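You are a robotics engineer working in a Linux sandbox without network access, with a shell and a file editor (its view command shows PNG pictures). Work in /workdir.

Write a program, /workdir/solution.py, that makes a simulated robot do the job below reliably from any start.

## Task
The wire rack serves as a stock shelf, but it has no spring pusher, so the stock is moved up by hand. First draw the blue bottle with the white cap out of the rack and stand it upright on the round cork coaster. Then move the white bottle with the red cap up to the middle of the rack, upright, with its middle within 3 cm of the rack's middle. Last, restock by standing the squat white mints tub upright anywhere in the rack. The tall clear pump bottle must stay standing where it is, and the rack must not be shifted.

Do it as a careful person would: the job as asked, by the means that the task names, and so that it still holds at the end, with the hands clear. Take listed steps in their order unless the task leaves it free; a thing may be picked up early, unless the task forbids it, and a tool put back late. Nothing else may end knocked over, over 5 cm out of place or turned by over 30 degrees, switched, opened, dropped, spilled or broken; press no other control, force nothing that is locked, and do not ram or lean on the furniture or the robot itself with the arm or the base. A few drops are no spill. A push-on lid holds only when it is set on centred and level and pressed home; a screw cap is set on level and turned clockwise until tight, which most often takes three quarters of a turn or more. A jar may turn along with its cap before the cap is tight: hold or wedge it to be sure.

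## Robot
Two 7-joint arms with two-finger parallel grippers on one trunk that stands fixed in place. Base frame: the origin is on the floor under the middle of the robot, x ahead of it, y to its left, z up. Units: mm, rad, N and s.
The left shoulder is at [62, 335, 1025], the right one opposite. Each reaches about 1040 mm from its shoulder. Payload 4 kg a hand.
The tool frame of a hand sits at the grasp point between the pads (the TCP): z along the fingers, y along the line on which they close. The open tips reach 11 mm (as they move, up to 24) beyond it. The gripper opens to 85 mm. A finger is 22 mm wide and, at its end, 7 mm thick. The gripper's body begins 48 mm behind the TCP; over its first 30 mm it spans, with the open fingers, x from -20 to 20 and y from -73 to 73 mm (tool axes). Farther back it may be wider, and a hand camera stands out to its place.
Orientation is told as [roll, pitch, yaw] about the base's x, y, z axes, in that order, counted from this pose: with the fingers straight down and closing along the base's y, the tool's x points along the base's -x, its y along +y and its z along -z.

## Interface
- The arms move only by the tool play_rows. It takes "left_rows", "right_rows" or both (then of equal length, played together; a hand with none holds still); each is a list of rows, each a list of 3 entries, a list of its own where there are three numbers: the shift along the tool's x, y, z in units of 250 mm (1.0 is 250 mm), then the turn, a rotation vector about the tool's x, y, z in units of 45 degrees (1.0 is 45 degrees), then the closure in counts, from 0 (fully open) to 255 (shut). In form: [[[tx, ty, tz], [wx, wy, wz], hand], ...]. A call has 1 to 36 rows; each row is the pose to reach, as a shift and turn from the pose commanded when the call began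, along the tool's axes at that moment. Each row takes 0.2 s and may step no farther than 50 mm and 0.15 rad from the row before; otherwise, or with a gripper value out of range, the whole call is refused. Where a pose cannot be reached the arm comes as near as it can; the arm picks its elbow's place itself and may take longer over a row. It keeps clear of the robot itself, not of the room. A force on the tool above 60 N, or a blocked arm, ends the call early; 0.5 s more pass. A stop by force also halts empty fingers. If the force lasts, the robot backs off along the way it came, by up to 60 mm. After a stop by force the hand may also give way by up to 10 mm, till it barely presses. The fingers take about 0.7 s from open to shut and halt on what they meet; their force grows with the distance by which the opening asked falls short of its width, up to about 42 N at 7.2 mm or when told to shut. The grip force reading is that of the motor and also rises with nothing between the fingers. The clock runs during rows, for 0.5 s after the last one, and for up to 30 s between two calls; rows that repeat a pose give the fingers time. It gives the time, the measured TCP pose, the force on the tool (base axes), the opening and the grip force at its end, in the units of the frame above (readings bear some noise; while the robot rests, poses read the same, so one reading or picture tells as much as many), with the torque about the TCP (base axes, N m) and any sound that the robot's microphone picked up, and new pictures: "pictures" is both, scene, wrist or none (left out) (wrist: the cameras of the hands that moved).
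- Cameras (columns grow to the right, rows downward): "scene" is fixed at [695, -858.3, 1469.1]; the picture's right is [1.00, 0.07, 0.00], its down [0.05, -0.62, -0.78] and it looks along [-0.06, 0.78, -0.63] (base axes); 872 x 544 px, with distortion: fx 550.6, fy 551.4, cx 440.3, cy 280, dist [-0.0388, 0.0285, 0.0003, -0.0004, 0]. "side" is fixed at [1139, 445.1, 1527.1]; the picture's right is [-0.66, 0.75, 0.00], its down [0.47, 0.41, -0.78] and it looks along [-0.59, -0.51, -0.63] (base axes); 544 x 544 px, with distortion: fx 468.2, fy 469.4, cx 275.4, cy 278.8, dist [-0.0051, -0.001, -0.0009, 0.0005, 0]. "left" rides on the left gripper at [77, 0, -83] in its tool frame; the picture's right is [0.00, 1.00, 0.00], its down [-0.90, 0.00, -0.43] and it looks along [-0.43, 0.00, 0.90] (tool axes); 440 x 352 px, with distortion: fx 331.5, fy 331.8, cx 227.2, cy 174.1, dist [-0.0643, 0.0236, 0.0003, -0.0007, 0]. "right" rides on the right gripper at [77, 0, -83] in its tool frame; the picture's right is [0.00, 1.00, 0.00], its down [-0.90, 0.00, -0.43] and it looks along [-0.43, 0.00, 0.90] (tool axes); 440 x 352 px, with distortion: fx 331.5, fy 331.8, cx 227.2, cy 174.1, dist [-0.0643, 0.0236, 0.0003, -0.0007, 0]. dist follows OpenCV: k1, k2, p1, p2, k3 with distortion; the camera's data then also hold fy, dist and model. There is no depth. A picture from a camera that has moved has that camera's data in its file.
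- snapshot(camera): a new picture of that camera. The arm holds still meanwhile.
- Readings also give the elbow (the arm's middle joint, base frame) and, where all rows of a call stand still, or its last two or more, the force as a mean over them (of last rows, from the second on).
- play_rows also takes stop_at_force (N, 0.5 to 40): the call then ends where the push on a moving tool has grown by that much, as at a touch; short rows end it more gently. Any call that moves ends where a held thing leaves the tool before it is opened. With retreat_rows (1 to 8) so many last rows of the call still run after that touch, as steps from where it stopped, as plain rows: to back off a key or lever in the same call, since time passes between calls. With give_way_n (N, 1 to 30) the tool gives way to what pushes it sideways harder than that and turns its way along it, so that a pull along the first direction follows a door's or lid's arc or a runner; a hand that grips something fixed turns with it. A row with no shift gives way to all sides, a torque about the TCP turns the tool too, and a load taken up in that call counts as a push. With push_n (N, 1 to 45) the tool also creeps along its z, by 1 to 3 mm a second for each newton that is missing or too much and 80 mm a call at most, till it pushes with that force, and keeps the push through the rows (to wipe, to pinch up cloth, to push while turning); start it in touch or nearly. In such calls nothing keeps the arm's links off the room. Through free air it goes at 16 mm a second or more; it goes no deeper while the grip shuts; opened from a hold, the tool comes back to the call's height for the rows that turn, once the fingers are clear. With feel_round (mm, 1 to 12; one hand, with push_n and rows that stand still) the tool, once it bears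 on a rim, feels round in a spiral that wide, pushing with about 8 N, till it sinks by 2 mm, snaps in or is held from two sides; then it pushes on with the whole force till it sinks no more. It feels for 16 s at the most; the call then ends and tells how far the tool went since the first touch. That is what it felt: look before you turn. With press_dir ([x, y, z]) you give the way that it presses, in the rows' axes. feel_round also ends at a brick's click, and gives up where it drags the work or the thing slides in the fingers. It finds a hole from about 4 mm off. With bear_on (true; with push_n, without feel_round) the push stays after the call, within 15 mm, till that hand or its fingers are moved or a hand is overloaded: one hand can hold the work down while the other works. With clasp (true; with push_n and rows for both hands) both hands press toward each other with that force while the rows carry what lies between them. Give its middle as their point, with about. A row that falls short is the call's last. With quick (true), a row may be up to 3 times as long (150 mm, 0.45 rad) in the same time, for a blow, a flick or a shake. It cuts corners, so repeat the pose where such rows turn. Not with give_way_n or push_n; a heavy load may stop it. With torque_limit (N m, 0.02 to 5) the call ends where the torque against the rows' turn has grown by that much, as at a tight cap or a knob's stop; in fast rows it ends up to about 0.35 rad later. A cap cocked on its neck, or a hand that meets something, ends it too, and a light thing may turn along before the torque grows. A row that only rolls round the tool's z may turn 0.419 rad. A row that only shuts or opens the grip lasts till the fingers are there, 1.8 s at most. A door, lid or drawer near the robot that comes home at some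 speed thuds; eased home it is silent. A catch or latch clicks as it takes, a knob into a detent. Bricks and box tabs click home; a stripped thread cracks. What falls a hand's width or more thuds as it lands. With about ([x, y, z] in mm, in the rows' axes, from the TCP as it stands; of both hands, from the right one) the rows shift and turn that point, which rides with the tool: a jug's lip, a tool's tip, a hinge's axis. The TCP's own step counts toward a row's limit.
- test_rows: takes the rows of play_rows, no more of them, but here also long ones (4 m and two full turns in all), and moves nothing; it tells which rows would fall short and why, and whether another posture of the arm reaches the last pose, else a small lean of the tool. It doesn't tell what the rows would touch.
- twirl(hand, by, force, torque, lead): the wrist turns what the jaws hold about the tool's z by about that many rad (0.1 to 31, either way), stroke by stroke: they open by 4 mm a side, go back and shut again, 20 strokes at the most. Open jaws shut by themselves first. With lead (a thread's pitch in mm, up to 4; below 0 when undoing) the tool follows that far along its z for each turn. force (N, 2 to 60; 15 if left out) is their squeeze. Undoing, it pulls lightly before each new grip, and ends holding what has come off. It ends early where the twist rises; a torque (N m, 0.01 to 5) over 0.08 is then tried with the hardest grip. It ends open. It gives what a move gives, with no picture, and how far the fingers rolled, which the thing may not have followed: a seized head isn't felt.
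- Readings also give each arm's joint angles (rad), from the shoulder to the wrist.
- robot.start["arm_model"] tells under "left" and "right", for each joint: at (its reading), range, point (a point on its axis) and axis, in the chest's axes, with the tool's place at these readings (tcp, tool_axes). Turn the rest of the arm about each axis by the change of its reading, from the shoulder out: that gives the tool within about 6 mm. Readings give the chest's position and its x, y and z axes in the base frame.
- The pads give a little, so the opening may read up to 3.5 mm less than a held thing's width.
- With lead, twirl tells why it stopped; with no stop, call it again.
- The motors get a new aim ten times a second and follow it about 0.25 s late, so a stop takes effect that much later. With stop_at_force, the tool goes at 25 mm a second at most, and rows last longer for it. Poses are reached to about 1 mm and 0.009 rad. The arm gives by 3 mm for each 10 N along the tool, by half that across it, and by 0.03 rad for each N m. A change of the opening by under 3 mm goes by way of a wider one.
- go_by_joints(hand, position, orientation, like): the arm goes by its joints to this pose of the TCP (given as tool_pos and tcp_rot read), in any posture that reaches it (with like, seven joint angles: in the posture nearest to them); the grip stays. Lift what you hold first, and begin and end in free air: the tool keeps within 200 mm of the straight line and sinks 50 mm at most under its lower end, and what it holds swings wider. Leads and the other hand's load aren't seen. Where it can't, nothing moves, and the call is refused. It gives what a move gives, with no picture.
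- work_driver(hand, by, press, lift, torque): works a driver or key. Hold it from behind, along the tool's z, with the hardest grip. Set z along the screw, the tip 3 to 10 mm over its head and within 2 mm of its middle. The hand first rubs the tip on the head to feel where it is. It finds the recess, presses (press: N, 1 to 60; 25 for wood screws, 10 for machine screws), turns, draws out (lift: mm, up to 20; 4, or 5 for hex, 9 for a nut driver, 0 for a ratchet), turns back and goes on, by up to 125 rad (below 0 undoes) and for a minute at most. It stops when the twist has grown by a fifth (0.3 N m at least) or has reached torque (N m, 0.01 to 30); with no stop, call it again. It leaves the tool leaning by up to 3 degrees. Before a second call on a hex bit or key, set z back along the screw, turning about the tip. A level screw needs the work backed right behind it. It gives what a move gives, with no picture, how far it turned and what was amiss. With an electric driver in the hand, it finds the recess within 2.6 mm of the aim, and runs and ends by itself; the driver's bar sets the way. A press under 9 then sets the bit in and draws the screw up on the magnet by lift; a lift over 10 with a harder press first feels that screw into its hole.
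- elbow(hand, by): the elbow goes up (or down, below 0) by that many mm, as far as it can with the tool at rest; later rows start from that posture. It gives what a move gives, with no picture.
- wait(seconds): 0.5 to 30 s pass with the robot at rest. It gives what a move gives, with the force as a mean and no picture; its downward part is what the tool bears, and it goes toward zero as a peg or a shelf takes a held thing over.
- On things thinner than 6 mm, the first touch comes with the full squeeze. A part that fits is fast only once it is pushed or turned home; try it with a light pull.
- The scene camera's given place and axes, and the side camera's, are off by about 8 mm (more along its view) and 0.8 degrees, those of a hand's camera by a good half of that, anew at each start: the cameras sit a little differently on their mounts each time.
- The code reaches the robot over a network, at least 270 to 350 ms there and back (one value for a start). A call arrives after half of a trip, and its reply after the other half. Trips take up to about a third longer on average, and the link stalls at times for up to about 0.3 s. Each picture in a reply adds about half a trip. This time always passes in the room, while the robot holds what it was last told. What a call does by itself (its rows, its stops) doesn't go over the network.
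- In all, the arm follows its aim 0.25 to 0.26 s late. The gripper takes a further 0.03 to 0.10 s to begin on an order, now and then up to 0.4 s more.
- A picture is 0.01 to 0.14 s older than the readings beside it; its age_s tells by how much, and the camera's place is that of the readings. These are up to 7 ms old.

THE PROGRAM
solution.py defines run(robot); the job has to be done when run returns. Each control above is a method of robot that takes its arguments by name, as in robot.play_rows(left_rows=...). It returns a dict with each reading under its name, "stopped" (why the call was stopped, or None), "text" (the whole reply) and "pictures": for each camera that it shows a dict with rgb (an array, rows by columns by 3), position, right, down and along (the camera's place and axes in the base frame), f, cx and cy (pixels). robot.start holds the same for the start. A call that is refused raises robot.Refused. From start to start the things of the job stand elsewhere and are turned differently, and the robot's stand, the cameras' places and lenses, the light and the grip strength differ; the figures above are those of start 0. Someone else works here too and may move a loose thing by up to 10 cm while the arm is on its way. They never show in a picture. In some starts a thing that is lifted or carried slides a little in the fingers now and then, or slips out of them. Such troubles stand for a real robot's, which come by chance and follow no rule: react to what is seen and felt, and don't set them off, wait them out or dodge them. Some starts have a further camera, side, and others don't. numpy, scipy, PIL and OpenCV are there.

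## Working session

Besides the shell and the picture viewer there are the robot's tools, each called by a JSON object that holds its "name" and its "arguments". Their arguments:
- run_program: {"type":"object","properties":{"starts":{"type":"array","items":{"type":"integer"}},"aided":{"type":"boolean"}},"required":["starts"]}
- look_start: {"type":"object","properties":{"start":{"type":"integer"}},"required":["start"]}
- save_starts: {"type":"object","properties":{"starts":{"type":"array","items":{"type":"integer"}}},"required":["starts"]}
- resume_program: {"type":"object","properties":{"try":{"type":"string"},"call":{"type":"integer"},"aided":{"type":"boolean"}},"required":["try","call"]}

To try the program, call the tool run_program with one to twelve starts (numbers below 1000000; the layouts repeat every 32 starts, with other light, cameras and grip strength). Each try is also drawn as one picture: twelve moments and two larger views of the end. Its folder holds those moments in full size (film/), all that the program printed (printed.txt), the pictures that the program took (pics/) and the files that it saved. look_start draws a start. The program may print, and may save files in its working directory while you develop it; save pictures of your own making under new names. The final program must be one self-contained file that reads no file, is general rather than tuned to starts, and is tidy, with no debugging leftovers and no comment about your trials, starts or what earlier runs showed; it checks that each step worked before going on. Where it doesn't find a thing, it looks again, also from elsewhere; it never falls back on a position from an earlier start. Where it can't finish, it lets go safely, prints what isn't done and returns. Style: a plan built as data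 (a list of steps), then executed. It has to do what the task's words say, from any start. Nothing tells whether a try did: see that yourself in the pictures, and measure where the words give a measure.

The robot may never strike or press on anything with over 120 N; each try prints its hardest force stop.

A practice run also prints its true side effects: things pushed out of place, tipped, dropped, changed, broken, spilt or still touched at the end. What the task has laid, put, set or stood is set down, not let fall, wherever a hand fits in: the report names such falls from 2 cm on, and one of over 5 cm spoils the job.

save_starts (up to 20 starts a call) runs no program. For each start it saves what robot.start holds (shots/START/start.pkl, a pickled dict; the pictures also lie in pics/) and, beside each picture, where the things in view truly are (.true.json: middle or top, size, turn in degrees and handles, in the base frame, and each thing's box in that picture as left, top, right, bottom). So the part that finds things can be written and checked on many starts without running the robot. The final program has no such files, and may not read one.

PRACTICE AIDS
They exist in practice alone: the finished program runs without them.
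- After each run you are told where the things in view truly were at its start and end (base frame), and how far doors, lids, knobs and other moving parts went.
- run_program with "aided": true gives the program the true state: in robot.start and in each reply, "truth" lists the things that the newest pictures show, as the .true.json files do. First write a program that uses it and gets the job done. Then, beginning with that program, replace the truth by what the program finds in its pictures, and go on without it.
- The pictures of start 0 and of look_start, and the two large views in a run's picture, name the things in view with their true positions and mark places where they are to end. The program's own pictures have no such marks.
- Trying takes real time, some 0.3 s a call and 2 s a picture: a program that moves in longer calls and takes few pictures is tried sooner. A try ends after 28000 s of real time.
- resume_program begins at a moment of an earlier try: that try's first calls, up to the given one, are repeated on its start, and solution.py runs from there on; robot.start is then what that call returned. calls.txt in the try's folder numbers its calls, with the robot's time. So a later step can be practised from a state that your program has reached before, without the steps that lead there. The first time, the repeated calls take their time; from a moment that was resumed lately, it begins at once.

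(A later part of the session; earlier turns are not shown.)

```bash
cd /workdir && cat dev/p1_geometry.py
```

```text
"""Moves up the stock in a wire rack: bottle out, bottle up to the middle, tub in.

The rack and the things are found by fitting their shapes to pictures from several
sides; the rack's wires also serve to calibrate the cameras. Grasps and paths are
searched against these shapes. Units: mm, rad, N; base frame unless said otherwise.
"""
import itertools
from collections import Counter
from contextlib import suppress
from dataclasses import dataclass, replace
from functools import cached_property, lru_cache, reduce
from typing import Callable, NamedTuple

import cv2
import numpy as np
from scipy import ndimage
from scipy.optimize import least_squares
from scipy.sparse.csgraph import dijkstra
from scipy.spatial.transform import Rotation

# ---------------------------------------------------------------- the workplace

TABLE = 768.0                                   # height of the table top
AREA = ((480, 1200), (-760, 920))               # the part of it that is searched
UP = np.array([0.0, 0.0, 1.0])

BLUE, WHITE, TUB, PUMP, COASTER = "blue bottle", "white bottle", "mints tub", "pump bottle", "coaster"

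# Each thing is a stack of convex, round parts: (colour, outline as (height, radius) pairs).
# It is searched for by its first part.
SHAPES = {
    BLUE: (("blue", ((0, 24), (93, 24), (106, 13))), ("white", ((106, 17), (142, 17)))),
    WHITE: (("red", ((106, 18.5), (142, 18.5))), ("white", ((0, 26), (93, 26), (106, 14)))),
    PUMP: (("white", ((0, 34), (124, 34), (152, 14))), ("white", ((152, 17), (174, 17))),
           ("white", ((192, 12), (200, 12)))),
    TUB: (("white", ((0, 24), (43, 25.5), (61, 25.5))),),
    COASTER: (("cork", ((0, 50), (6, 50))),),
}

# The rack in its own frame: rails along y lie on cross wires along x, and each pair of
# wires is bent up into a loop at both ends. Things stand on the two middle rails, or on
# the table in the gaps.
RAILS, CROSS_WIRES = (12, 98.5), (32, 118)
RACK_HALF = (143, 160)
RAIL_TOP, LOOP_TOP, WIRE = 10, 108, 2.5

# ---------------------------------------------------------------- the robot

SIDES = {"left": 1, "right": -1}
UPPER_ARM, FOREARM, WRIST_TO_TCP = 421, 314, 310
HAND_CAMERA = np.array([77.0, 0.0, -83.0])
CAMERA_PITCH = 0.445                            # between the tool's z and its camera's view
FULL_OPENING, SHUT = 85.0, 255


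# ---------------------------------------------------------------- geometry

class Pose(NamedTuple):
    """A position and a rotation matrix, or a stack of each."""
    p: np.ndarray
    R: np.ndarray

    def to_base(self, points):
        return points @ np.swapaxes(self.R, -1, -2) + self.p[..., None, :]

    def shifted(self, by):
        return Pose(self.p + by, self.R)

    def at(self, index):
        return Pose(self.p[index], self.R[index])


def stack(poses):
    return Pose(np.array([pose.p for pose in poses]), np.array([pose.R for pose in poses]))


def length(v):
    return np.sqrt((np.asarray(v) ** 2).sum(-1))


def unit(v):
    return v / np.maximum(length(v), 1e-9)[..., None]


def turn(vector):
    return Rotation.from_rotvec(vector).as_matrix()


def about(axis, angle):
    """Rotation about x, y or z (0, 1, 2) by an angle or an array of them."""
    return turn(np.multiply.outer(angle, np.eye(3)[axis]))


def angle_between(a, b):
    return np.arccos(np.clip((unit(a) * unit(b)).sum(-1), -1, 1))


def swing(a, b):
    """Rotation vector of the shortest turn from direction a to direction b."""
    return unit(np.cross(a, b)) * angle_between(a, b)[..., None]


def heading(v):
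    return np.arctan2(v[..., 1], v[..., 0])


def wrap(angle):
    return (angle + np.pi) % (2 * np.pi) - np.pi


def line(a, b, spacing):
    return np.linspace(a, b, int(np.ceil(length(np.subtract(b, a)) / spacing)) + 1)


def ring(radius, height, count):
    angles = np.arange(count) * 2 * np.pi / count
    return np.c_[radius * np.cos(angles), radius * np.sin(angles), np.full(count, height)]


def grid(*axes):
    return np.stack(np.meshgrid(*axes, indexing="ij"), -1)


def segment_distance(points, a, b):
    a, ab = np.asarray(a), np.subtract(b, a)
    along = np.clip((points - a) @ ab / (ab @ ab), 0, 1)
    return length(points - a - along[..., None] * ab)


def lookup(table, indices):
    """Interpolated values of an array at fractional indices (last axis)."""
    return ndimage.map_coordinates(table, np.moveaxis(indices, -1, 0), order=1, mode="nearest")


@lru_cache
def outline_field(name):
    """Signed distance to a thing's outline, by (height + 80, radius) in half millimetres."""
    heights, radii = grid(np.arange(-80, 280, 0.5), np.arange(0, 130, 0.5)).transpose(2, 0, 1)
    inside = np.zeros(heights.shape, bool)
    for _, outline in SHAPES[name]:
        inside |= radii <= np.interp(heights, *zip(*outline), left=-1, right=-1)
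    return (ndimage.distance_transform_edt(~inside) - ndimage.distance_transform_edt(inside)) / 2


@dataclass
class Thing:
    """A round thing: the middle of its base, and its axis from there to the top."""
    name: str
    foot: np.ndarray
    axis: np.ndarray
    spout: np.ndarray = None                    # from the pump's head to the tip of its spout

    @cached_property
    def height(self):
        return max(outline[-1][0] for _, outline in SHAPES[self.name])

    @property
    def radius(self):
        return max(radius for _, outline in SHAPES[self.name] for _, radius in outline)

    @property
    def middle(self):
        return self.point(self.height / 2)

    @property
    def tilt(self):
        return angle_between(self.axis, UP)

    @cached_property
    def pose(self):
        return Pose(self.foot, turn(swing(UP, self.axis + (1e-6, 0, 0))))

    def point(self, height):
        return self.foot + height * self.axis

    def carried(self, source, target):
        """The thing as it is once a hand that holds it has gone from one pose to another."""
        R = target.R @ source.R.T
        return Thing(self.name, target.p + R @ (self.foot - source.p), R @ self.axis)

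    def reversed(self):
        return Thing(self.name, self.point(self.height), -self.axis)

    def gap_to(self, other):
        return max(length(self.point(h) - other.point(h)) for h in (0, self.height))

    def distance(self, points):
        offset = points - self.foot
        height = offset @ self.axis
        radius = np.sqrt(np.maximum((offset ** 2).sum(-1) - height ** 2, 0))
        field = outline_field(self.name)
        distance = field[np.clip(2 * height + 160.5, 0, len(field) - 1).astype(int),
                         np.minimum(2 * radius + 0.5, field.shape[1] - 1).astype(int)]
        if self.spout is not None:
            head = self.point(self.height - 5)
            distance = np.minimum(distance, segment_distance(points, head, head + self.spout) - 6)
        return distance


@lru_cache
def thing_spheres(name):
    """Spheres (x, y, z, radius) that fill a thing, in its own frame."""
    centres = []
    for _, outline in SHAPES[name]:
        (low, _), (high, _) = outline[0], outline[-1]
        centres.append(line((0, 0, low + 5), (0, 0, high - 5), 7))
        centres += [ring(radius - 4, np.clip(height, low + 4, high - 4), 14) for height, radius in outline]
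        centres.append(ring(outline[0][1] / 2, low + 6, 7))
    centres = np.vstack(centres)
    return np.c_[centres, -Thing(name, np.zeros(3), UP).distance(centres)]


def rack_wires():
    """The straight pieces of wire in one quarter of the rack."""
    (x, y), top, bend = RACK_HALF, LOOP_TOP, 13
    (x1, x2), (y1, y2), rail = RAILS, CROSS_WIRES, RAIL_TOP - WIRE
    lengthwise = [(x1, 0, rail), (x1, y, rail), (x1, y, top - bend), (x1 + bend, y, top),
                  (x2 - bend, y, top), (x2, y, top - bend), (x2, y, rail), (x2, 0, rail)]
    crosswise = [(0, y1, 3.5), (x, y1, 3.5), (x, y1, top - bend), (x, y1 + bend, top),
                 (x, y2 - bend, top), (x, y2, top - bend), (x, y2, 3.5), (0, y2, 3.5)]
    return [piece for path in (lengthwise, crosswise) for piece in zip(path, path[1:])]


@lru_cache
def rack_field():
    """Distance to the wires in one quarter of the rack, every 2.5 mm."""
    points = grid(np.arange(0, 225, 2.5), np.arange(0, 240, 2.5), np.arange(0, 190, 2.5))
    return reduce(np.minimum, (segment_distance(points, a, b) for a, b in rack_wires())) - WIRE


@lru_cache
def rack_marks():
    """Points on the level wires, which show clearly in pictures, and the wires' directions."""
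    points, directions = [], []
    for (a, b), mirror in itertools.product(rack_wires(), itertools.product((1, -1), (1, -1), (1,))):
        if a[2] == b[2]:
            points.append(line(a, b, 9)[1:-1] * mirror)
            directions.append(np.tile(unit(np.subtract(b, a) * mirror), (len(points[-1]), 1)))
    return np.vstack(points), np.vstack(directions)


def rack_pose(x, y, yaw):
    return Pose(np.array([x, y, TABLE]), about(2, yaw))


def rack_distance(rack, points):
    return lookup(rack_field(), np.abs((points - rack.p) @ rack.R) / 2.5)


@lru_cache
def finger_spheres(opening):
    """Spheres (x, y, z, radius) that fill both fingers and their links, in the tool frame."""
    y = opening / 2 + 7.8
    z = -74 + np.sqrt(57.2 ** 2 - (y - 12.7) ** 2)
    knuckle, crank = (y + 17.3, z - 6.5), (59, z - 56)
    bars = (((y - 4.1, z + 27), (y - 4.1, z + 38), 11, 3.7),    # from, to, half width, radius
            ((y - 2.3, z + 5), (y - 2.3, z + 24), 11, 5.5),
            ((y + 1, z), knuckle, 14, 6.5), (knuckle, crank, 14, 7),
            (crank, (32, -81), 7, 7), ((y, z - 2), (14, -72), 19.5, 6))
    return np.array([(x, side * y, z, radius)
                     for a, b, half, radius in bars for y, z in line(a, b, 1.6 * radius) for side in (1, -1)
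                     for x in line(radius - half, half - radius, 2.3 * radius)])


@lru_cache
def hand_spheres(opening):
    """The same for the whole hand, with its camera and the wrist."""
    blocks = (((-20, -26, -90), (20, 26, -48), 11),             # low corner, high corner, radius
              ((-55, -16, -122), (-30, 16, -79), 9),
              ((60, -15, -116), (98, 15, -79), 11),
              ((30, -47, -160), (80, 47, -127), 15))
    spheres = [finger_spheres(opening), np.c_[ring(26, -101, 12), np.full(12, 12)]]
    for low, high, radius in blocks:
        centres = grid(*(line(a + radius, b - radius, 1.6 * radius) for a, b in zip(low, high))).reshape(-1, 3)
        spheres.append(np.c_[centres, np.full(len(centres), radius)])
    spheres.append([(0, 0, z, np.interp(z, (-310, -230), (54, 39))) for z in line(-125, -WRIST_TO_TCP, 20)])
    return np.vstack(spheres)


def shoulder(hand):
    return np.array([62.0, 335.0 * SIDES[hand], 1025.0])


def wrist(pose):
    return pose.p - WRIST_TO_TCP * pose.R[..., 2]
```

```bash
cd /workdir && cat dev/p2_vision.py
```

```text
# ---------------------------------------------------------------- pictures

def ramp(values, zero, one):
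    return np.clip((values - zero) / (one - zero), 0, 1)


class View:
    """One picture: its camera, its colour classes, and what the robot hides in it."""

    def __init__(self, camera, picture, errors, robot_spheres):
        self.camera, self.picture, self.errors = camera, picture, errors
        self.axes = np.column_stack([picture[key] for key in ("right", "down", "along")])
        self.rgb = cv2.GaussianBlur(picture["rgb"].astype(np.float32), (0, 0), 0.7)
        self.classify()
        self.robot_depth = np.full(self.rgb.shape[:2], np.inf, np.float32)
        pixels, depths = self.project(robot_spheres[:, :3])
        for i in np.argsort(-depths):
            if depths[i] > robot_spheres[i, 3] + 10 and np.abs(pixels[i]).max() < 2000:
                size = (1.15 * robot_spheres[i, 3] + 2) * picture["f"] / depths[i]
                cv2.circle(self.robot_depth, np.round(pixels[i]).astype(int), int(size), float(depths[i]), -1)

    def classify(self):
        """Colours are judged against the wood of the table, which takes out the light's cast."""
        red, green, blue = np.log(self.rgb + 12).transpose(2, 0, 1)
        cool, yellow = blue - red, green - red
        wood = (cool < -0.6) & (yellow > -0.65) & (green > 4.1)
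        if wood.sum() > 500:
            cool, yellow, light = (c - np.median(c[wood]) for c in (cool, yellow, green))
        else:
            cool, yellow, light = cool + 1.1, yellow + 0.35, green - 4.9
        not_red = ramp(yellow, -0.45, -0.25)
        self.colours = {
            "blue": ramp(cool - yellow, 0.6, 0.78) * ramp(light, -0.15, -0.4) * ramp(yellow, 0.75, 0.55),
            "red": ramp(yellow, -0.3, -0.55),
            "white": ramp(cool, 0.3, 0.55) * ramp(cool - yellow, 0.95, 0.75) * ramp(light, -0.65, -0.35) * not_red,
            "cork": ramp(cv2.medianBlur(cool, 5), 0.08, 0.2) * ramp(cv2.medianBlur(cool, 5), 0.6, 0.45),
            "wood": ramp(cool, 0.55, 0.4) * not_red,
        }
        brush = cv2.getStructuringElement(cv2.MORPH_ELLIPSE, (11, 11))
        thin = cv2.morphologyEx(np.minimum(cool, 1.2), cv2.MORPH_TOPHAT, brush)
        self.wires = cv2.GaussianBlur(np.minimum(thin, 0.9), (0, 0), 0.8)

    def pose(self, error=None):
        """The camera's place and axes, corrected by its mounting error (mm, mrad)."""
        error = self.errors[self.camera] if error is None else error
        return Pose(self.picture["position"] + self.axes @ error[:3], self.axes @ cv2.Rodrigues(error[3:] / 1000)[0])

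    def project(self, points, error=None):
        """Pixels (column, row) and depths of points."""
        camera, picture = self.pose(error), self.picture
        local = (points - camera.p) @ camera.R
        depth = np.maximum(local[..., 2], 1)
        x, y = local[..., 0] / depth, local[..., 1] / depth
        k1, k2, p1, p2, k3 = picture.get("dist", np.zeros(5))
        r2 = np.minimum(x * x + y * y, 1.5)
        radial = 1 + r2 * (k1 + r2 * (k2 + r2 * k3))
        x, y = (x * radial + 2 * p1 * x * y + p2 * (r2 + 2 * x * x),
                y * radial + 2 * p2 * x * y + p1 * (r2 + 2 * y * y))
        return np.stack([picture["f"] * x + picture["cx"],
                         picture.get("fy", picture["f"]) * y + picture["cy"]], -1), depth

    def sees(self, points, things=()):
        """Pixels of points, and which of them are in the picture and not hidden."""
        pixels, depths = self.project(points)
        seen = (depths > 20) & (pixels > 2).all(-1) & (pixels < np.array(self.rgb.shape[1::-1]) - 3).all(-1)
        seen[seen] = self.robot_depth[tuple(pixels[seen].astype(int).T[::-1])] > depths[seen]
        if things and seen.any():
            rays = points[seen, None] + np.arange(6, 260, 11)[:, None] * unit(self.pose().p - points[seen])[:, None]
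            seen[seen] = np.min([thing.distance(rays).min(-1) for thing in things], axis=0) > -2.5
        return pixels, seen


def sample(image, pixels):
    """An image's values at fractional pixels."""
    flat = pixels.reshape(-1, 2).astype(np.float32)
    padded = np.resize(flat, (len(flat) // 1024 + 1, 1024, 2))
    values = cv2.remap(image, padded, None, cv2.INTER_LINEAR)
    return values.reshape(-1, *image.shape[2:])[:len(flat)].reshape(pixels.shape[:-1] + image.shape[2:])


def mean_over_views(views, points, images, things=()):
    """For each image of a view, its mean at the points over the views that see them.

    Points that few views see are marked down."""
    total, count = 0, 0
    for view in views:
        pixels, seen = view.sees(points, things)
        total = total + np.array([sample(image, pixels) * seen for image in images(view)])
        count = count + seen
    return total / np.maximum(count + 0.3, 2.3)


def peaks(score, count, spacing):
    """Indices of the highest local maxima."""
    found = np.argwhere((score == ndimage.maximum_filter(score, spacing)) & (score > 0.4 * score.max()))
    return found[np.argsort(-score[tuple(found.T)])[:count]]


# ---------------------------------------------------------------- finding the rack

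def search_rack(views):
    """Rough (x, y, yaw) of the rack: where its floor best matches the thin lines on the table."""
    cell, half = 4, 56
    points = grid(np.arange(*AREA[0], cell), np.arange(*AREA[1], cell), [TABLE + 5])[:, :, 0]
    lines = mean_over_views(views, points, lambda view: [view.wires])[0]
    lines = cv2.GaussianBlur(ndimage.maximum_filter(lines, 2), (0, 0), 1.2).astype(np.float32)
    floor = rack_marks()[0][rack_marks()[0][:, 2] < RAIL_TOP]
    matches = []
    for yaw in np.radians(np.arange(-90, 90, 3)):
        pattern = np.zeros((2 * half + 1, 2 * half + 1), np.float32)
        np.add.at(pattern, tuple(np.round((floor @ about(2, yaw).T)[:, :2] / cell + half).astype(int).T), 1)
        match = cv2.filter2D(lines, -1, pattern - cv2.GaussianBlur(pattern, (0, 0), 6), borderType=cv2.BORDER_CONSTANT)
        matches.append((match.max(), *points.reshape(-1, 3)[match.argmax(), :2], yaw))
    return np.array(max(matches)[1:])


def match_wires(view, rack, roughly):
    """The rack's marks that show in a view, with the pixels and normals of the wires found there."""
    marks, directions = rack_marks()
    pixels, seen = view.sees(rack.to_base(marks))
    marks, directions, pixels = marks[seen], directions[seen], pixels[seen]
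    normals = unit(view.project(rack.to_base(marks + directions))[0] - pixels)[:, ::-1] * (1, -1)
    if roughly and len(marks):
        reach = 32 * view.picture["f"] / length(rack.p - view.pose().p)
        shifts = grid(*[np.arange(-reach, reach)] * 2).reshape(-1, 2)
        pixels = pixels + shifts[sample(view.wires, pixels + shifts[:, None]).sum(-1).argmax()]
    steps = np.arange(-3.5, 3.6, 0.25)
    profiles = sample(view.wires, pixels[:, None] + steps[:, None] * normals[:, None])
    best = steps[profiles.argmax(1)]
    good = (profiles.max(1) > 0.15) & (np.abs(best) < steps[-1])
    return marks[good], (pixels + best[:, None] * normals)[good], normals[good], len(marks)


def fit_rack(views, start, calibrate=False):
    """Fits the rack's (x, y, yaw), and on request the cameras' errors. Also gives the share of wire found."""
    errors = views[0].errors
    cameras = sorted({view.camera for view in views}) if calibrate else []
    spread = np.ravel([(3, 3, 4, 5, 5, 5) if camera in SIDES else (5, 5, 8, 9, 9, 9) for camera in cameras])
    x = np.r_[start[:2], 100 * start[2], np.ravel([errors[camera] for camera in cameras])]

    def unpack(x):
        return rack_pose(x[0], x[1], x[2] / 100), dict(zip(cameras, x[3:].reshape(-1, 6)))

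    def misfit(x):
        rack, trial = unpack(x)
        offsets = [((view.project(rack.to_base(marks), trial.get(view.camera))[0] - pixels) * normals).sum(-1)
                   for view, (marks, pixels, normals, _) in zip(views, matches)]
        return np.concatenate(offsets + [x[3:] / spread, (x[:2] - start[:2]) / 100])

    for scale in (4, 1.5, 0.8, 0.6):
        matches = [match_wires(view, unpack(x)[0], roughly=scale == 4) for view in views]
        fit = least_squares(misfit, x, loss="soft_l1" if scale > 1 else "cauchy", f_scale=scale, max_nfev=12)
        x = fit.x
        errors.update(unpack(x)[1])
    found = (np.abs(fit.fun[:-len(x) + 1]) < 1).sum() / max(sum(match[3] for match in matches), 100)
    return x[:3] / (1, 1, 100), found


# ---------------------------------------------------------------- finding the things

# The share of its outline that must agree for a thing to count as found.
RACK_SHARE = 0.35
LEAST_SHARE = {BLUE: 0.35, WHITE: 0.35, PUMP: 0.33, TUB: 0.4, COASTER: 0.18}
STILL_THERE = 0.75                              # so much of that will do where the thing is expected
NEARBY = 160                                    # how far a thing is searched for from where it was
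AS_GOOD = 0.88                                  # a likelier pose is preferred with so much of the best share


class Edges(NamedTuple):
    """Points of a thing's silhouette (in its frame) and what a view shows there."""
    points: np.ndarray
    pixels: np.ndarray                          # the nearest edge of the right colour
    normals: np.ndarray                         # outward, in mm for each pixel
    strength: np.ndarray
    filled: np.ndarray                          # how well the colour just inside agrees


@lru_cache
def rim_points(outline):
    return np.vstack([ring(radius, height, 32) for height, radius in outline])


def silhouette(view, pose, outline):
    """Evenly spread points round a part as a view sees it, and their outward normals."""
    rims = rim_points(outline)
    pixels, depths = view.project(pose.to_base(rims))
    if depths.min() < 20:
        return np.zeros((0, 3)), np.zeros((0, 2))
    corners = cv2.convexHull(pixels.astype(np.float32), returnPoints=False)[:, 0]
    corners = np.r_[corners, corners[0]]
    sides = np.diff(pixels[corners], axis=0)
    ends = np.r_[0, np.cumsum(length(sides))]
    spots = np.arange(0, ends[-1], max(6 * view.picture["f"] / depths.mean(), 3))
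    points = np.column_stack([np.interp(spots, ends, values) for values in rims[corners].T])
    return points, unit(sides[np.searchsorted(ends, spots, "right") - 1])[:, ::-1] * (1, -1)


def match_edges(view, thing, others, reach):
    """Looks for the edges of a thing within reach (mm) of where they should be."""
    pose, parts = thing.pose, []
    mm = max(length(thing.middle - view.pose().p), 60) / view.picture["f"]
    steps = np.arange(-reach / mm - 3.5, reach / mm + 3.6, 0.5)
    for colour, outline in SHAPES[thing.name]:
        points, normals = silhouette(view, pose, outline)
        pixels, seen = view.sees(pose.to_base(points), [thing, *others])
        points, normals, pixels = points[seen], normals[seen], pixels[seen]
        across = pixels[:, None] + steps[:, None] * normals[:, None]
        rgb, belongs = sample(view.rgb, across), sample(view.colours[colour], across)
        change = length(rgb[:, 5:-3] - rgb[:, 3:-5]) / 170
        score = change * belongs[:, :-8] * (1 - 0.7 * belongs[:, 8:])
        best = (score * np.exp(-0.5 * (steps[4:-4] / steps[-1]) ** 2)).argmax(1)
        near = np.clip(best[:, None] + np.arange(-3, 4), 0, score.shape[1] - 1)
        weights = np.take_along_axis(change, near, 1) ** 2 + 1e-9
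        offsets = (steps[4:-4][near] * weights).sum(1) / weights.sum(1)
        filled = np.mean([sample(view.colours[colour], pixels - (1.5 + depth / mm) * normals) for depth in (1, 7)], 0)
        parts.append((points, pixels + offsets[:, None] * normals, normals * mm,
                      ramp(score.max(1), 0.015, 0.08), filled))
    return Edges(*map(np.concatenate, zip(*parts)))


def fit_thing(views, start, others, reaches=(14, 9, 6, 4, 3), freedoms=5):
    """Moves a thing onto its edges in the views. Gives it, and the share of its outline that agrees.

    The share is None where too little of it is in sight. With 3 freedoms the thing keeps its axis,
    with 2 its height as well."""
    across = start.pose.R[:, :2]
    views = [view for view in views if view.sees(start.pose.to_base(thing_spheres(start.name)[::6, :3]))[1].any()]
    if not views:
        return start, None

    def place(x):
        x = np.pad(x, (0, 5 - len(x)))
        axis = unit(start.axis + across @ x[3:] / 50)
        return Thing(start.name, start.middle + x[:3] - axis * start.height / 2, axis)

    def offsets(x):
        pose = place(x).pose
        return np.concatenate([((view.project(pose.to_base(edges.points))[0] - edges.pixels) * edges.normals).sum(-1)
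                               for view, edges in zip(views, matches)])

    x = np.zeros(2 if start.name == COASTER else freedoms)
    for reach in reaches:
        matches = [match_edges(view, place(x), others, reach) for view in views]
        strength = np.concatenate([edges.strength for edges in matches])
        if len(strength) < 25:
            return start, None
        fineness = np.concatenate([1 / np.maximum(length(edges.normals), 1) for edges in matches])
        now = offsets(x)
        slopes = np.column_stack([offsets(x + step) - now for step in np.eye(len(x))])
        step = np.zeros(len(x))
        for _ in range(6):
            weights = strength * fineness / (1 + ((now + slopes @ step) / (reach / 3)) ** 2)
            normal = slopes.T @ (weights[:, None] * slopes) + 0.3 * np.eye(len(x))
            step = np.linalg.solve(normal, -slopes.T @ (weights * now))
        x = x + step
    on_edge = strength * ramp(np.abs(offsets(x) * fineness), 2, 1)
    return place(x), on_edge.mean() * np.concatenate([edges.filled for edges in matches]).mean()


def locate(views, guess, others):
    """Fits a thing at rest. If it is seen about as well standing plumb, it is taken to stand so."""
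    thing, share = fit_thing(views, guess, others)
    if share and thing.tilt < 0.3:
        raised = thing.foot[2] > TABLE + 4.5 or any(other.distance(thing.foot) < 3 for other in others)
        foot = np.r_[thing.middle[:2], thing.foot[2] if raised else TABLE]
        plumb, plumb_share = fit_thing(views, Thing(thing.name, foot, UP), others, freedoms=2)
        if (plumb_share or 0) > AS_GOOD * share:
            thing = plumb
    if thing.name == PUMP:
        thing = replace(thing, spout=find_spout(views, thing))
    return thing, share


def locate_held(views, expected, hand, others):
    """Fits a thing in the hand. It is taken to have slid or turned there only if that fits clearly better."""
    kept, kept_share = fit_thing(views, expected, others, (5, 3), freedoms=3)
    guesses = [expected]
    if (kept_share or 0) < 0.45:
        downward = unit(hand.R[2, 1] * hand.R[:, 1] - UP)
        guesses = [expected.carried(hand, Pose(hand.p + slide * downward, hand.R @ about(1, angle)))
                   for slide in (0, 20, 40, 60) for angle in (0, -0.3, 0.3, -0.7, 0.7)]
    moved, share = max((fit_thing(views, guess, others) for guess in guesses), key=lambda fit: fit[1] or 0)
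    if (share or 0) > max((kept_share or 0) / AS_GOOD, LEAST_SHARE[expected.name]):
        return moved
    return kept if (kept_share or 0) > LEAST_SHARE[expected.name] else expected


def directions(count):
    """Axes spread evenly from straight up to a little below level."""
    z = np.linspace(1, -0.3, count)
    angles = 2.39996 * np.arange(count)
    return np.c_[np.sqrt(1 - z * z) * np.cos(angles), np.sqrt(1 - z * z) * np.sin(angles), z]


class Volume:
    """For each small cube over the table, how much of each colour the views see there."""
    CELL = 8

    def __init__(self, views):
        self.points = grid(*(np.arange(*span, self.CELL) for span in (*AREA, (TABLE + 4, TABLE + 205))))
        names = ("blue", "red", "white")
        self.colours = dict(zip(names, mean_over_views(views, self.points, lambda v: [v.colours[n] for n in names])))

    def guesses(self, name, others):
        """Poses in which a thing would cover its colours well, apart from those of other things."""
        for other, values in itertools.product(others, self.colours.values()):
            values[other.distance(self.points) < 6] = 0
        colour, outline = SHAPES[name][0]
        (low, radius), (high, _) = outline[0], outline[-1]
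        blobs = ndimage.gaussian_filter(self.colours[colour] ** 2, 0.6 * radius / self.CELL, mode="constant")
        axes = directions(300)
        frames, guesses = turn(swing(UP, axes)), []
        for centre in self.points[tuple(peaks(blobs, 7 if colour == "white" else 3, 7).T)]:
            slides = np.linspace(-0.3, 0.3, 5) * (high - low) + (low + high) / 2
            poses = Pose(centre - slides[:, None, None] * axes, frames)
            score = 0
            for part_colour, part in SHAPES[name]:
                heights = np.linspace(part[0][0] + 4, part[-1][0] - 4, 7)
                points = poses.to_base(np.vstack([ring(0.6 * np.interp(h, *zip(*part)), h, 5) for h in heights]))
                values = lookup(self.colours[part_colour], (points - self.points[0, 0, 0]) / self.CELL)
                score = score + (values * (points[..., 2] > TABLE)).mean(-1) * np.sqrt(part[-1][0] - part[0][0])
            for _ in range(3):
                slide, best = np.unravel_index(score.argmax(), score.shape)
                guesses.append((score.max(), Thing(name, poses.p[slide, best], axes[best])))
                score[:, axes @ axes[best] > 0.85] = 0
            guesses.append((guesses[-3][0], Thing(name, np.r_[centre[:2], TABLE], UP)))
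        return [thing for score, thing in guesses if score > 0.6 * max(score for score, _ in guesses)]


def coaster_guesses(views, things):
    """Places where a disc of cork stands out from the wood round it."""
    cell = 5
    points = grid(np.arange(*AREA[0], cell), np.arange(*AREA[1], cell), [TABLE + 5])[:, :, 0]
    cork = mean_over_views(views, points, lambda view: [view.colours["cork"]], things)[0].astype(np.float32)
    radii = length(grid(*[np.arange(-15, 16) * cell] * 2))
    disc, round_it = radii < 46, (radii > 56) & (radii < 75)
    match = cv2.filter2D(cork, -1, disc / disc.sum() - 0.7 * round_it / round_it.sum(), borderType=cv2.BORDER_CONSTANT)
    return [Thing(COASTER, np.r_[spot[:2], TABLE], UP) for spot in points[tuple(peaks(match, 4, 11).T)]]


def best_fit(views, guesses, others):
    """The guess that fits the views best and lies on the table without running into other things."""
    def rate(guess, reaches):
        thing, share = fit_thing(views, guess, others, reaches)
        spheres = thing_spheres(thing.name)
        centres = thing.pose.to_base(spheres[:, :3])
        gaps = np.min([centres[:, 2] - TABLE] + [other.distance(centres) for other in others], axis=0) - spheres[:, 3]
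        afloat = (centres[:, 2] - spheres[:, 3]).min() - TABLE
        return thing, (share or 0) * ramp(gaps.min(), -16, -6) * ramp(afloat, 70, 25)

    def ranked(guesses, reaches):
        return sorted((rate(guess, reaches) for guess in guesses), key=lambda fit: -fit[1])

    rough = [thing for thing, _ in ranked(guesses, (16, 8))[:4]]
    if not rough:
        return None, 0
    thing, share = ranked(rough, (12, 8, 5, 3))[0]
    if thing.name != COASTER and share < 0.55:
        slid = [replace(guess, foot=guess.point(by)) for guess in [thing] + rough[:2] for by in (-30, -15, 15, 30)]
        thing, share = ranked([thing] + slid, (14, 12, 8, 5, 3))[0]
    return thing, share


def find_spout(views, pump):
    """The pump's spout: the way in which something white stands out from its head."""
    head = pump.point(pump.height - 5)
    ways = ring(1, 0, 36) @ pump.pose.R.T
    points = head + np.arange(16, 37, 4)[:, None] * ways[:, None]
    white = mean_over_views(views, points, lambda view: [view.colours["white"]])[0]
    return 35 * ways[white.mean(-1).argmax()]


def others_than(things, name):
    return [thing for thing in things.values() if thing.name != name]


def search_things(views, known, last_seen, nearby):
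    """The known things, and those of the others that the views show (on request only near their last place)."""
    things, volume = dict(known), None
    for name in SHAPES:
        if name in known or (nearby and name not in last_seen):
            continue
        others = list(things.values())
        if name == COASTER:
            guesses = coaster_guesses(views, others)
        else:
            volume = volume or Volume(views)
            guesses = volume.guesses(name, others)
        if name in last_seen:
            last = last_seen[name]
            guesses = [last] + [guess for guess in guesses if not nearby or length(guess.middle - last.middle) < NEARBY]
        thing, share = best_fit(views, guesses, others)
        if share > LEAST_SHARE[name]:
            things[name] = thing
    for name in (name for name in things if name not in known):
        things[name] = locate(views, things[name], others_than(things, name))[0]
    return things


def track_things(views, things, held=None, nearby=False):
    """Checks on the things that are not held, and searches for those that have moved or are missing.

    Gives the things, and the names of those that are not found."""
    things, doubtful = dict(things), set()
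    for name in (name for name in things if name != held):
        thing, others = things[name], others_than(things, name)
        fit, share = locate(views, thing, others)
        stayed, stayed_share = fit_thing(views, thing, others, (4, 3), freedoms=2)
        if share is not None and (stayed_share or 0) > AS_GOOD * share:
            fit, share = replace(thing, foot=stayed.foot), max(share, stayed_share)
        unseen = share is not None and share < STILL_THERE * LEAST_SHARE[name]
        if unseen or fit.gap_to(thing) > 9:
            doubtful.add(name)
        if not unseen and fit.gap_to(thing) > 3:
            things[name] = fit
    known = {name: thing for name, thing in things.items() if name not in doubtful}
    found = search_things(views, known, things, nearby)
    return {**things, **found}, SHAPES.keys() - found.keys()


class Clutter:
    """The table's extent, and whatever else is on it: columns behind which no view shows bare wood."""
    CELL = 10

    def __init__(self, views, rack, things):
        points = grid(*(np.arange(*span, self.CELL) for span in (*AREA, (TABLE + 2, TABLE + 260))))
        self.corner, floor = points[0, 0, 0], points[:, :, 0]
        bare, in_sight = np.zeros(points.shape[:3], bool), np.zeros(floor.shape[:2], bool)
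        for view in views:
            pixels, seen = view.sees(points)
            bare |= seen & (sample(view.colours["wood"], pixels) > 0.6)
            in_sight |= view.sees(floor, things)[1]
        patches = ndimage.label(ndimage.binary_opening(bare[:, :, 0], iterations=2))[0]
        cells = np.argwhere(patches == np.bincount(patches[patches > 0], minlength=1).argmax())
        top = cv2.fillConvexPoly(np.zeros(patches.shape, np.uint8), cv2.convexHull(cells[:, ::-1].astype(np.int32)), 1)
        self.from_edge = ndimage.distance_transform_edt(top) * self.CELL
        covered = in_sight & ~bare[:, :, 0] & (self.from_edge > 25)
        covered &= (np.abs((floor - rack.p) @ rack.R)[..., :2] > np.add(RACK_HALF, 20)).any(-1)
        for thing in things:
            covered &= thing.distance(floor + 20 * UP) > 25
        columns = np.logical_and.accumulate(~bare, axis=2) & ndimage.binary_opening(covered, np.ones((2, 2)))[..., None]
        self.field = ndimage.distance_transform_edt(~columns) * self.CELL - 8 if columns.any() else 999.0 + columns

    def distance(self, points):
        return lookup(self.field, (points - self.corner) / self.CELL)

    def inside_edge(self, point):
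        return lookup(self.from_edge, (point[None, :2] - self.corner[:2]) / self.CELL)[0]
```

```bash
cd /workdir && cat dev/p3_planning.py
```

```text
# ---------------------------------------------------------------- planning

FINGERS_DOWN = np.diag([1.0, -1, -1])           # with the camera ahead
RANDOM = np.random.default_rng(0)
ORIGIN = Pose(np.zeros(3), np.eye(3))
LEVER = 200.0                                   # mm that count as much as one rad
REACH = 732                                     # from the shoulder to the wrist
FAR = 60.0                                      # a gap wider than this is of no interest
HOVER = 14.0                                    # the straight stretch of a lift or a set-down
EASY, TOO_TIGHT = 8, 50                         # costs of grasps: good enough, and not to be tried
DETOURS = ((False, 4), (True, 7))               # whether a thing lies for a new grip, and the cost of that
UNHOOKING = ((0.1, 0, 3), (0.1, 0, 8), (0.1, 3, 14), (0.1, 7, 24))      # tilt, shift and lift of a caught thing

# The stretches of each thing that may be pinched: (lowest height, highest, width).
HOLDS = {BLUE: ((108, 142, 34), (6, 90, 48)), WHITE: ((108, 142, 37), (6, 90, 52)), TUB: ((41, 61, 51), (0, 20, 48))}
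LID_WIDTH = 49.2                                # the tub's ends look alike, but only its lid feels wider than this


def to_path(pose):
    """A tool pose as a point of a path: position, lean and twist, all in mm."""
    R = pose.R.reshape(-1, 3, 3)
    lean = swing(-UP, R[:, :, 2])
    twist = heading((turn(-lean) @ R)[:, :, 0])
    return np.c_[pose.p.reshape(-1, 3), LEVER * lean[:, :2], LEVER * twist].reshape(*pose.p.shape[:-1], 6)


def to_pose(points):
    flat = points.reshape(-1, 6)
    R = turn(flat[:, [3, 4, 4]] * (1, 1, 0) / LEVER) @ about(2, flat[:, 5] / LEVER) @ FINGERS_DOWN
    return Pose(points[..., :3], R.reshape(*points.shape[:-1], 3, 3))


def leaning(azimuth, lean):
    """The tool's axes with its fingers leaning from straight down to an azimuth, camera on top."""
    return about(2, azimuth) @ about(1, -lean) @ FINGERS_DOWN


def reach_margin(hand, pose):
    """Roughly how far (mm) the arm is from the end of its reach or of its wrist's joints."""
    arm = wrist(pose) - shoulder(hand)
    span, along = length(arm), unit(arm)
    bend = np.arccos(np.clip((span ** 2 + FOREARM ** 2 - UPPER_ARM ** 2) / (2 * span * FOREARM), -1, 1))
    forearm = np.cos(bend)[..., None] * along - np.sin(bend)[..., None] * unit(UP - along[..., 2:] * along)
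    twist = np.abs(to_path(pose)[..., 5] / LEVER - heading(arm))
    return np.min([REACH - span, span - 300, LEVER * (1.9 - angle_between(forearm, pose.R[..., 2])),
                   LEVER * (2.4 - twist), LEVER * (1.45 - np.abs(heading(arm)))], axis=0)


@dataclass
class Room:
    """What is known of the table and of what is on it."""
    rack: Pose
    things: dict
    clutter: Clutter
    hands: dict                                 # the pose of each hand

    def replacing(self, thing):
        return replace(self, things={**self.things, thing.name: thing})

    def without(self, name):
        return replace(self, things={key: thing for key, thing in self.things.items() if key != name})

    def gaps(self, poses, spheres):
        """For each pose of a body, its gap to the table, the rack, the clutter and each thing."""
        if poses.p.size > 1800 and len(poses.p) > 1:    # in halves, to keep the arrays small
            halves = np.array_split(np.arange(len(poses.p)), 2)
            return np.concatenate([self.gaps(poses.at(half), spheres) for half in halves])
        centres = poses.to_base(spheres[:, :3])
        radii = np.broadcast_to(spheres[:, 3], centres.shape[:-1])
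        obstacles = [(self.rack.p, 290, lambda points: rack_distance(self.rack, points)),
                     (self.rack.p, 1000, self.clutter.distance)]
        obstacles += [(thing.middle, 110, thing.distance) for thing in self.things.values()]
        gaps = [centres[..., 2] - TABLE - radii]
        low = gaps[0] < 260
        for middle, size, distance in obstacles:
            near = low & (np.abs(centres[..., 0] - middle[0]) < size + radii + 30)
            near &= np.abs(centres[..., 1] - middle[1]) < size + radii + 30
            gaps.append(np.full(radii.shape, FAR))
            gaps[-1][near] = distance(centres[near]) - radii[near]
        return np.minimum(np.stack([gap.min(-1) for gap in gaps], -1), FAR)

    def arm_gaps(self, hand, poses):
        """The same for the arm: its forearm to the room, its hand to the other one, and its reach."""
        other = next(pose for name, pose in self.hands.items() if name != hand)
        forearm = wrist(poses) + 70 * unit(shoulder(hand) - wrist(poses))
        to_room = self.gaps(Pose(forearm, poses.R), np.array([[0, 0, 0, 55.0]])).min(-1)
        to_other = np.min([segment_distance(p, other.p, wrist(other)) for p in (poses.p, wrist(poses))], axis=0)
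        return np.minimum(np.stack([to_room, to_other - 190, 2 + reach_margin(hand, poses)], -1), FAR)


class Body(NamedTuple):
    """A hand as it moves: how wide it is open, and what it holds (in the tool frame)."""
    hand: str
    opening: float
    load: Thing = None
    nudging: bool = False                       # it may rock a loose thing a little, to keep off the rack

    def gaps(self, room, poses):
        parts = [hand_spheres(round(self.opening))]
        if self.load is not None:
            spheres = thing_spheres(self.load.name)
            parts.append(np.c_[self.load.pose.to_base(spheres[:, :3]), spheres[:, 3]])
            room = room.without(self.load.name)
        gaps = [room.gaps(poses, part) for part in parts]
        for part in gaps if self.nudging else ():
            part[..., 3:] = np.maximum(part[..., 3:], 6.5 + part[..., 3:] / 3)
        return np.concatenate(gaps + [room.arm_gaps(self.hand, poses)], -1)


def tightness(gaps):
    """The cost of narrow gaps."""
    return (np.exp((6 - np.maximum(gaps, -15)) / 4) + 0.25 * (1 - gaps / FAR) ** 2).sum(-1)


def distances_along(path):
    return np.r_[0, np.cumsum(length(np.diff(path, axis=0)))]


def interpolated(path, marks, wanted):
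    return np.column_stack([np.interp(wanted, marks, values) for values in path.T])


def respaced(path, spacing):
    gone = distances_along(path)
    return interpolated(path, gone, line(0, gone[-1] + 1e-6, spacing))


class Passage:
    """The search for a short path with wide gaps, which is as narrow as its ends only close to them."""
    BLOCKED = 1e6

    def __init__(self, room, body, start, goal, least):
        self.room, self.body, self.ends = room, body, np.array([to_path(start), to_path(goal)])
        self.least = least                      # the narrowest gap allowed
        self.end_gaps = body.gaps(room, to_pose(self.ends))

    def survey(self, points):
        """The cost of each mm of path at these points, and the least gap there."""
        gaps = self.body.gaps(self.room, to_pose(points))
        needed = [gap - 1.5 + 0.08 * length(points - end)[..., None] for gap, end in zip(self.end_gaps, self.ends)]
        blocked = (gaps < np.minimum(np.minimum(*needed), self.least)).any(-1)
        return 1 + 5 * tightness(gaps) + self.BLOCKED * blocked, gaps.min(-1)

    def cost(self, path):
        for spacing in (24, 4):
            densities, gaps = self.survey(respaced(path, spacing))
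            if densities.max() > self.BLOCKED:
                return np.inf
            if gaps.min() > 20:
                break
        return distances_along(path)[-1] * densities.mean() + 1e-6

    def corners_round(self, end, other):
        """Points that lead away from one end: along the likely ways out, and at random."""
        R = to_pose(end).R
        ways = [UP, -R[:, 2], UP - R[:, 2], shoulder(self.body.hand) + 300 * UP - end[:3]]
        if self.body.load is not None:
            ways += [0.3 * UP + side * R @ self.body.load.axis for side in (1, -1)]
        shifts = (unit(np.array(ways))[:, None] * np.array([15, 35, 70, 120, 180])[:, None]).reshape(-1, 3)
        drawn = unit(RANDOM.normal(size=(90, 3)) + UP - R[:, 2] / 2) * np.geomspace(12, 320, 90)[:, None]
        turns = (other - end)[3:] * RANDOM.uniform(size=(90, 1)) * ramp(length(drawn), 40, 200)[:, None]
        return end + np.vstack([np.c_[shifts, 0 * shifts], np.c_[drawn, turns + RANDOM.normal(size=(90, 3)) * drawn / 4]])

    def rough_path(self):
        """The cheapest way over random corners. A stretch is checked only once it is wanted."""
        between = np.linspace(*self.ends, 70) + RANDOM.normal((-40, 0, 130, 0, 0, 0), (80, 80, 70, 20, 20, 20), (70, 6))
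        corners = np.vstack([self.ends, self.corners_round(*self.ends), self.corners_round(*self.ends[::-1]), between])
        densities, gaps = self.survey(corners)
        corners, densities, gaps = (values[densities < self.BLOCKED] for values in (corners, densities, gaps))
        spans = length(corners[:, None] - corners)
        doubt = np.maximum(spans - gaps[:, None] - gaps, 0) / 40
        costs, checked = spans * np.sqrt(np.outer(densities, densities)) * (1 + doubt), set()
        while len(checked) < 500:
            totals, before = dijkstra(costs, indices=1, return_predecessors=True)
            if np.isinf(totals[0]):
                break
            route = [0]
            while route[-1] != 1:
                route.append(before[route[-1]])
            unchecked = {tuple(sorted(pair)) for pair in zip(route, route[1:])} - checked
            if not unchecked:
                return corners[route]
            for a, b in unchecked:
                costs[a, b] = costs[b, a] = self.cost(corners[[a, b]])
            checked |= unchecked
        return None

    def relaxed(self, path, size):
        """The cheapest path through points of a given one, each of which may shift by about that size."""
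        fine = respaced(path, 5)
        marks = np.cumsum(1 / np.clip(self.survey(fine)[1], 6, 35))
        points = interpolated(fine, marks, line(marks[0], marks[-1], 0.2))
        leeway = np.minimum(size, length(points[:, None] - self.ends).min(-1) / 4)
        moves = RANDOM.normal(size=(5, 6)) / 2
        options = points[:, None] + leeway[:, None, None] * np.vstack([np.zeros(6), moves, -moves])
        densities = self.survey(options)[0]
        totals, choices = np.zeros(options.shape[1]), []
        for i in range(1, len(options)):
            steps = length(options[i][:, None] - options[i - 1]) * (densities[i][:, None] + densities[i - 1])
            choices.append((totals + steps).argmin(1))
            totals = (totals + steps).min(1)
        route = [0]
        for choice in choices[::-1]:
            route.append(choice[route[-1]])
        return options[np.arange(len(options)), route[::-1]]

    def smooth(self, path):
        cost = self.cost(path)
        for size in np.geomspace(20, 3, 16):
            trial = self.relaxed(path, size)
            trial_cost = self.cost(trial)
            if trial_cost < cost:
                path, cost = trial, trial_cost
        return path


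def unhooking(room, body, start):
    """A thing that stands caught under a wire would take the rack along if it were just lifted.

    Gives the path that tilts it free about its foot and then raises it, or None if it is not caught."""
    if body.load is None:
        return None
    thing, spheres = body.load.carried(ORIGIN, start), thing_spheres(body.load.name)
    lifts = stack([thing.pose.shifted(by * UP) for by in (0, 8, 16)])
    if thing.tilt > 0.3 or thing.foot[2] > TABLE + 9 or room.gaps(lifts, spheres)[:, 1].min() > -3:
        return None
    options = []
    for way in ring(1, 0, 24):
        moves = [Pose(thing.foot + shift * way + lift * UP, turn(tilt * np.cross(UP, way))) for tilt, shift, lift in UNHOOKING]
        gaps = room.gaps(stack([Pose(move.p, move.R @ thing.pose.R) for move in moves]), spheres)[:, 1]
        options.append((gaps.sum(), [Pose(move.p + move.R @ (start.p - thing.foot), move.R @ start.R) for move in moves]))
    return to_path(stack([start] + max(options, key=lambda option: option[0])[1]))


def find_path(room, body, start, goal):
    """A path between two tool poses, or None. It nudges things only where it has to."""
    lead_in, levels = unhooking(room, body, start), ((2, True), (0, True), (-2, True))
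    if lead_in is None:
        lead_in, levels = to_path(start)[None], ((3, False), (1, False), *levels)
    for least, nudging in levels:
        passage = Passage(room, body._replace(nudging=nudging), to_pose(lead_in[-1]), goal, least)
        if distances_along(passage.ends)[-1] < 12:
            return np.vstack([lead_in, passage.ends[1]])
        path = passage.rough_path()
        if path is not None:
            return np.vstack([lead_in[:-1], passage.smooth(path)])
    return None


class Grip(NamedTuple):
    """A hand, the stretch of a thing that it pinches, and how wide it opens for that."""
    hand: str
    hold: tuple
    opening: float

    def costs(self, room, thing, ways):
        """How tight it is to stand open round a thing in these ways, and to close on it."""
        poses, costs = pinching(thing, ways), np.full(ways.shape[:-1], np.inf)
        possible = (reach_margin(self.hand, poses) > -12) & (poses.R[..., 2, 2] < 0.2)
        if possible.any():
            poses, room = poses.at(possible), room.without(thing.name).replacing(thing)
            closed = room.gaps(poses, finger_spheres(self.hold[2]))
            closed[:, -1] = 3 * closed[:, -1] + 12 + 20 * (closed[:, -1] > -2)
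            costs[possible] = tightness(Body(self.hand, self.opening).gaps(room, poses)) + np.exp(3 - closed.min(-1)) / 4
        return costs

    def looseness(self, thing, ways):
        """The cost of a pinch that covers little of the thing, or lies below its middle."""
        height, ahead, lean = (ways[..., [i]] for i in range(3))
        up = np.arange(*self.hold[:2]) + 0.5 - height
        x, z = up * np.sin(lean) - ahead * np.cos(lean), -up * np.cos(lean) - ahead * np.sin(lean)
        covered = (ramp(np.abs(x), 15, 5) * ramp(np.abs(z - 3), 19, 7)).sum(-1)
        return (16 / (covered + 0.5)) ** 2 + ramp(height[..., 0], thing.height / 2, 0)


class Grasp(NamedTuple):
    """A way to take a thing and to put it down again."""
    cost: float
    grip: Grip
    ways: np.ndarray                            # at the pick and at the place
    goal: "Goal"


class Goal(NamedTuple):
    thing: Thing
    cost: float
    regrip: bool = False                        # only a stop on the way, to take a new grip


def pinching(thing, ways):
    """Tool poses across a thing's axis, each given by the TCP's height and offset ahead, the
    lean from the axis, the side of the camera and the spin round the axis."""
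    height, ahead, lean, side, spin = ways.reshape(-1, 5).T
    p = thing.pose.to_base(np.c_[ahead * np.cos(spin), ahead * np.sin(spin), height])
    R = thing.pose.R @ leaning(spin, lean) @ about(2, side)
    return Pose(p.reshape(*ways.shape[:-1], 3), R.reshape(*ways.shape[:-1], 3, 3))


def effort(picks, places):
    """A small cost for turning the hand, which settles the choice where there is room."""
    start, end = to_path(picks)[..., 3:], to_path(places)[..., 3:]
    return (length(start - end) + length(start - to_path(Pose(UP, leaning(0, 0.7)))[3:]) / 2) / 500


def rough_grasps(room, thing, grip, goals):
    """The best grasp for each goal out of a coarse set."""
    step = np.radians(15)
    ways = grid(line(grip.hold[0] + 15, grip.hold[1], 20), [0], np.arange(0, np.pi, step), (0, np.pi),
                np.arange(0, 2 * np.pi, step))
    ways = ways.reshape(-1, *ways.shape[-2:])
    pick_costs = grip.costs(room, thing, ways) + grip.looseness(thing, ways)
    for goal in goals:
        reached = (reach_margin(grip.hand, pinching(goal.thing, ways)) > 0) & (pinching(goal.thing, ways).R[..., 2, 2] < 0.2)
        kinds = np.argsort(np.where(reached.any(1), pick_costs.min(1), np.inf))[:24]
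        totals = (pick_costs[kinds][:, :, None] + grip.costs(room, goal.thing, ways[kinds])[:, None]
                  + effort(pinching(thing, ways[kinds][:, :, None]), pinching(goal.thing, ways[kinds][:, None])))
        for _ in range(2):
            k, i, j = np.unravel_index(totals.argmin(), totals.shape)
            yield Grasp(totals[k, i, j] + goal.cost, grip, ways[kinds[k], [i, j]], goal)
            totals[np.abs(ways[kinds, 0, 2:4] - ways[kinds[k], 0, 2:4]).sum(-1) < 2.5 * step] = np.inf


def refined(room, thing, grasp):
    """The grasp after a search among ever smaller changes to it."""
    grip = grasp.grip
    for scale in np.geomspace(1, 0.15, 7):
        changes = RANDOM.normal(size=(70, 6)) * (8, 5, 0.15, 0, 0.15, 0.15) * scale * np.arange(70)[:, None] ** 0.3 / 3
        picks, places = grasp.ways[0] + changes[:, :5], grasp.ways[1] + changes[:, [0, 1, 2, 3, 5]]
        totals = (grip.costs(room, thing, picks) + grip.costs(room, grasp.goal.thing, places) + grasp.goal.cost
                  + grip.looseness(thing, picks) + effort(pinching(thing, picks), pinching(grasp.goal.thing, places)))
        best = totals.argmin()
        grasp = grasp._replace(cost=totals[best], ways=np.array([picks[best], places[best]]))
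    return grasp


def find_grasps(room, thing, goals):
    """Grasps that serve to bring a thing to one of the goals, the best first."""
    grips = [Grip(hand, hold, hold[2] + 2 * play) for hand in SIDES for hold in HOLDS[thing.name] for play in (9, 4)]
    rough = [grasp for grip in grips for grasp in rough_grasps(room, thing, grip, goals) if np.isfinite(grasp.cost)]
    best = sorted(rough, key=lambda grasp: grasp.cost)[:10]
    return sorted((refined(room, thing, grasp) for grasp in best), key=lambda grasp: grasp.cost)


def find_place(room, body, goals, near):
    """The cost and the tool pose, close to a given one, of the best way to set down a thing in the hand."""
    options, load = [], body.load
    for goal in goals:
        R = goal.thing.pose.R @ about(2, np.radians(np.arange(0, 360, 3))) @ load.pose.R.T
        poses = Pose(goal.thing.foot - R @ load.foot, R)
        gaps = Body(body.hand, body.opening).gaps(room.without(load.name), poses)
        costs = tightness(gaps) + goal.cost + length(to_path(poses) - to_path(near)) / 150
        options.append((costs.min(), poses.at(costs.argmin())))
    return min(options, key=lambda option: option[0], default=(np.inf, None))


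def free_goals(room, things, costs):
    """Those of the places for a thing that are free, as goals, the best first. Narrow ones cost more."""
    gaps = [room.without(thing.name).without(COASTER).gaps(thing.pose, thing_spheres(thing.name))[2:] for thing in things]
    goals = [Goal(thing, cost + tightness(gap)) for thing, cost, gap in zip(things, costs, gaps) if gap.min() > 1]
    return sorted(goals, key=lambda goal: goal.cost)


def table_goals(room, name, near, lying=False):
    """Open spots on the table near a point, where a thing can be put down to take a new grip."""
    spots = grid(np.arange(620, 860, 60), np.arange(-620, 700, 60), [TABLE]).reshape(-1, 3)
    goals, others = [], room.without(name)
    for spot in sorted(spots, key=lambda spot: length(spot - near) + spot[0]):
        space = np.array([[0, 0, 30, 75.0 if lying else 45.0]])
        in_rack = (np.abs((spot - room.rack.p) @ room.rack.R)[:2] < RACK_HALF).all()
        if (in_rack or room.clutter.inside_edge(spot) < space[0, 3] + 20 or others.gaps(Pose(spot, ORIGIN.R), space)[1:].min() < 30
                or any(length(goal.thing.middle - spot) < 150 for goal in goals)):
            continue
        upright = Thing(name, spot, UP)
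        if lying:
            goals += [Goal(Thing(name, spot + upright.radius * UP - axis * upright.height / 2, axis), 0)
                      for axis in np.array([(0, 1.0, 0), (0, -1.0, 0)])]
        else:
            goals.append(Goal(upright, length(spot - near) / 500))
    return goals[:4]


def grasp_options(room, thing, goals, detours):
    """Grasps in the order in which to try them. After the easy ones come those that are tight, and
    those that bring the thing to the table for a new grip, in one of the DETOURS."""
    def least(grasps):
        return min((grasp.cost for grasp in grasps), default=np.inf)

    direct = find_grasps(room, thing, goals)
    yield from (grasp for grasp in direct if grasp.cost < EASY)
    grasps = [grasp for grasp in direct if grasp.cost >= EASY]
    for stop in table_goals(room, thing.name, goals[0].thing.foot)[:1] if goals and detours else ():
        onward = least(find_grasps(room, stop.thing, goals))
        for lying, extra in detours:
            if least(grasps) > onward + extra + 2:
                spots = table_goals(room, thing.name, goals[0].thing.foot, lying)
                grasps += find_grasps(room, thing, [Goal(spot.thing, spot.cost + onward + extra, True) for spot in spots])
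    yield from sorted((grasp for grasp in grasps if grasp.cost < TOO_TIGHT), key=lambda grasp: grasp.cost)
```

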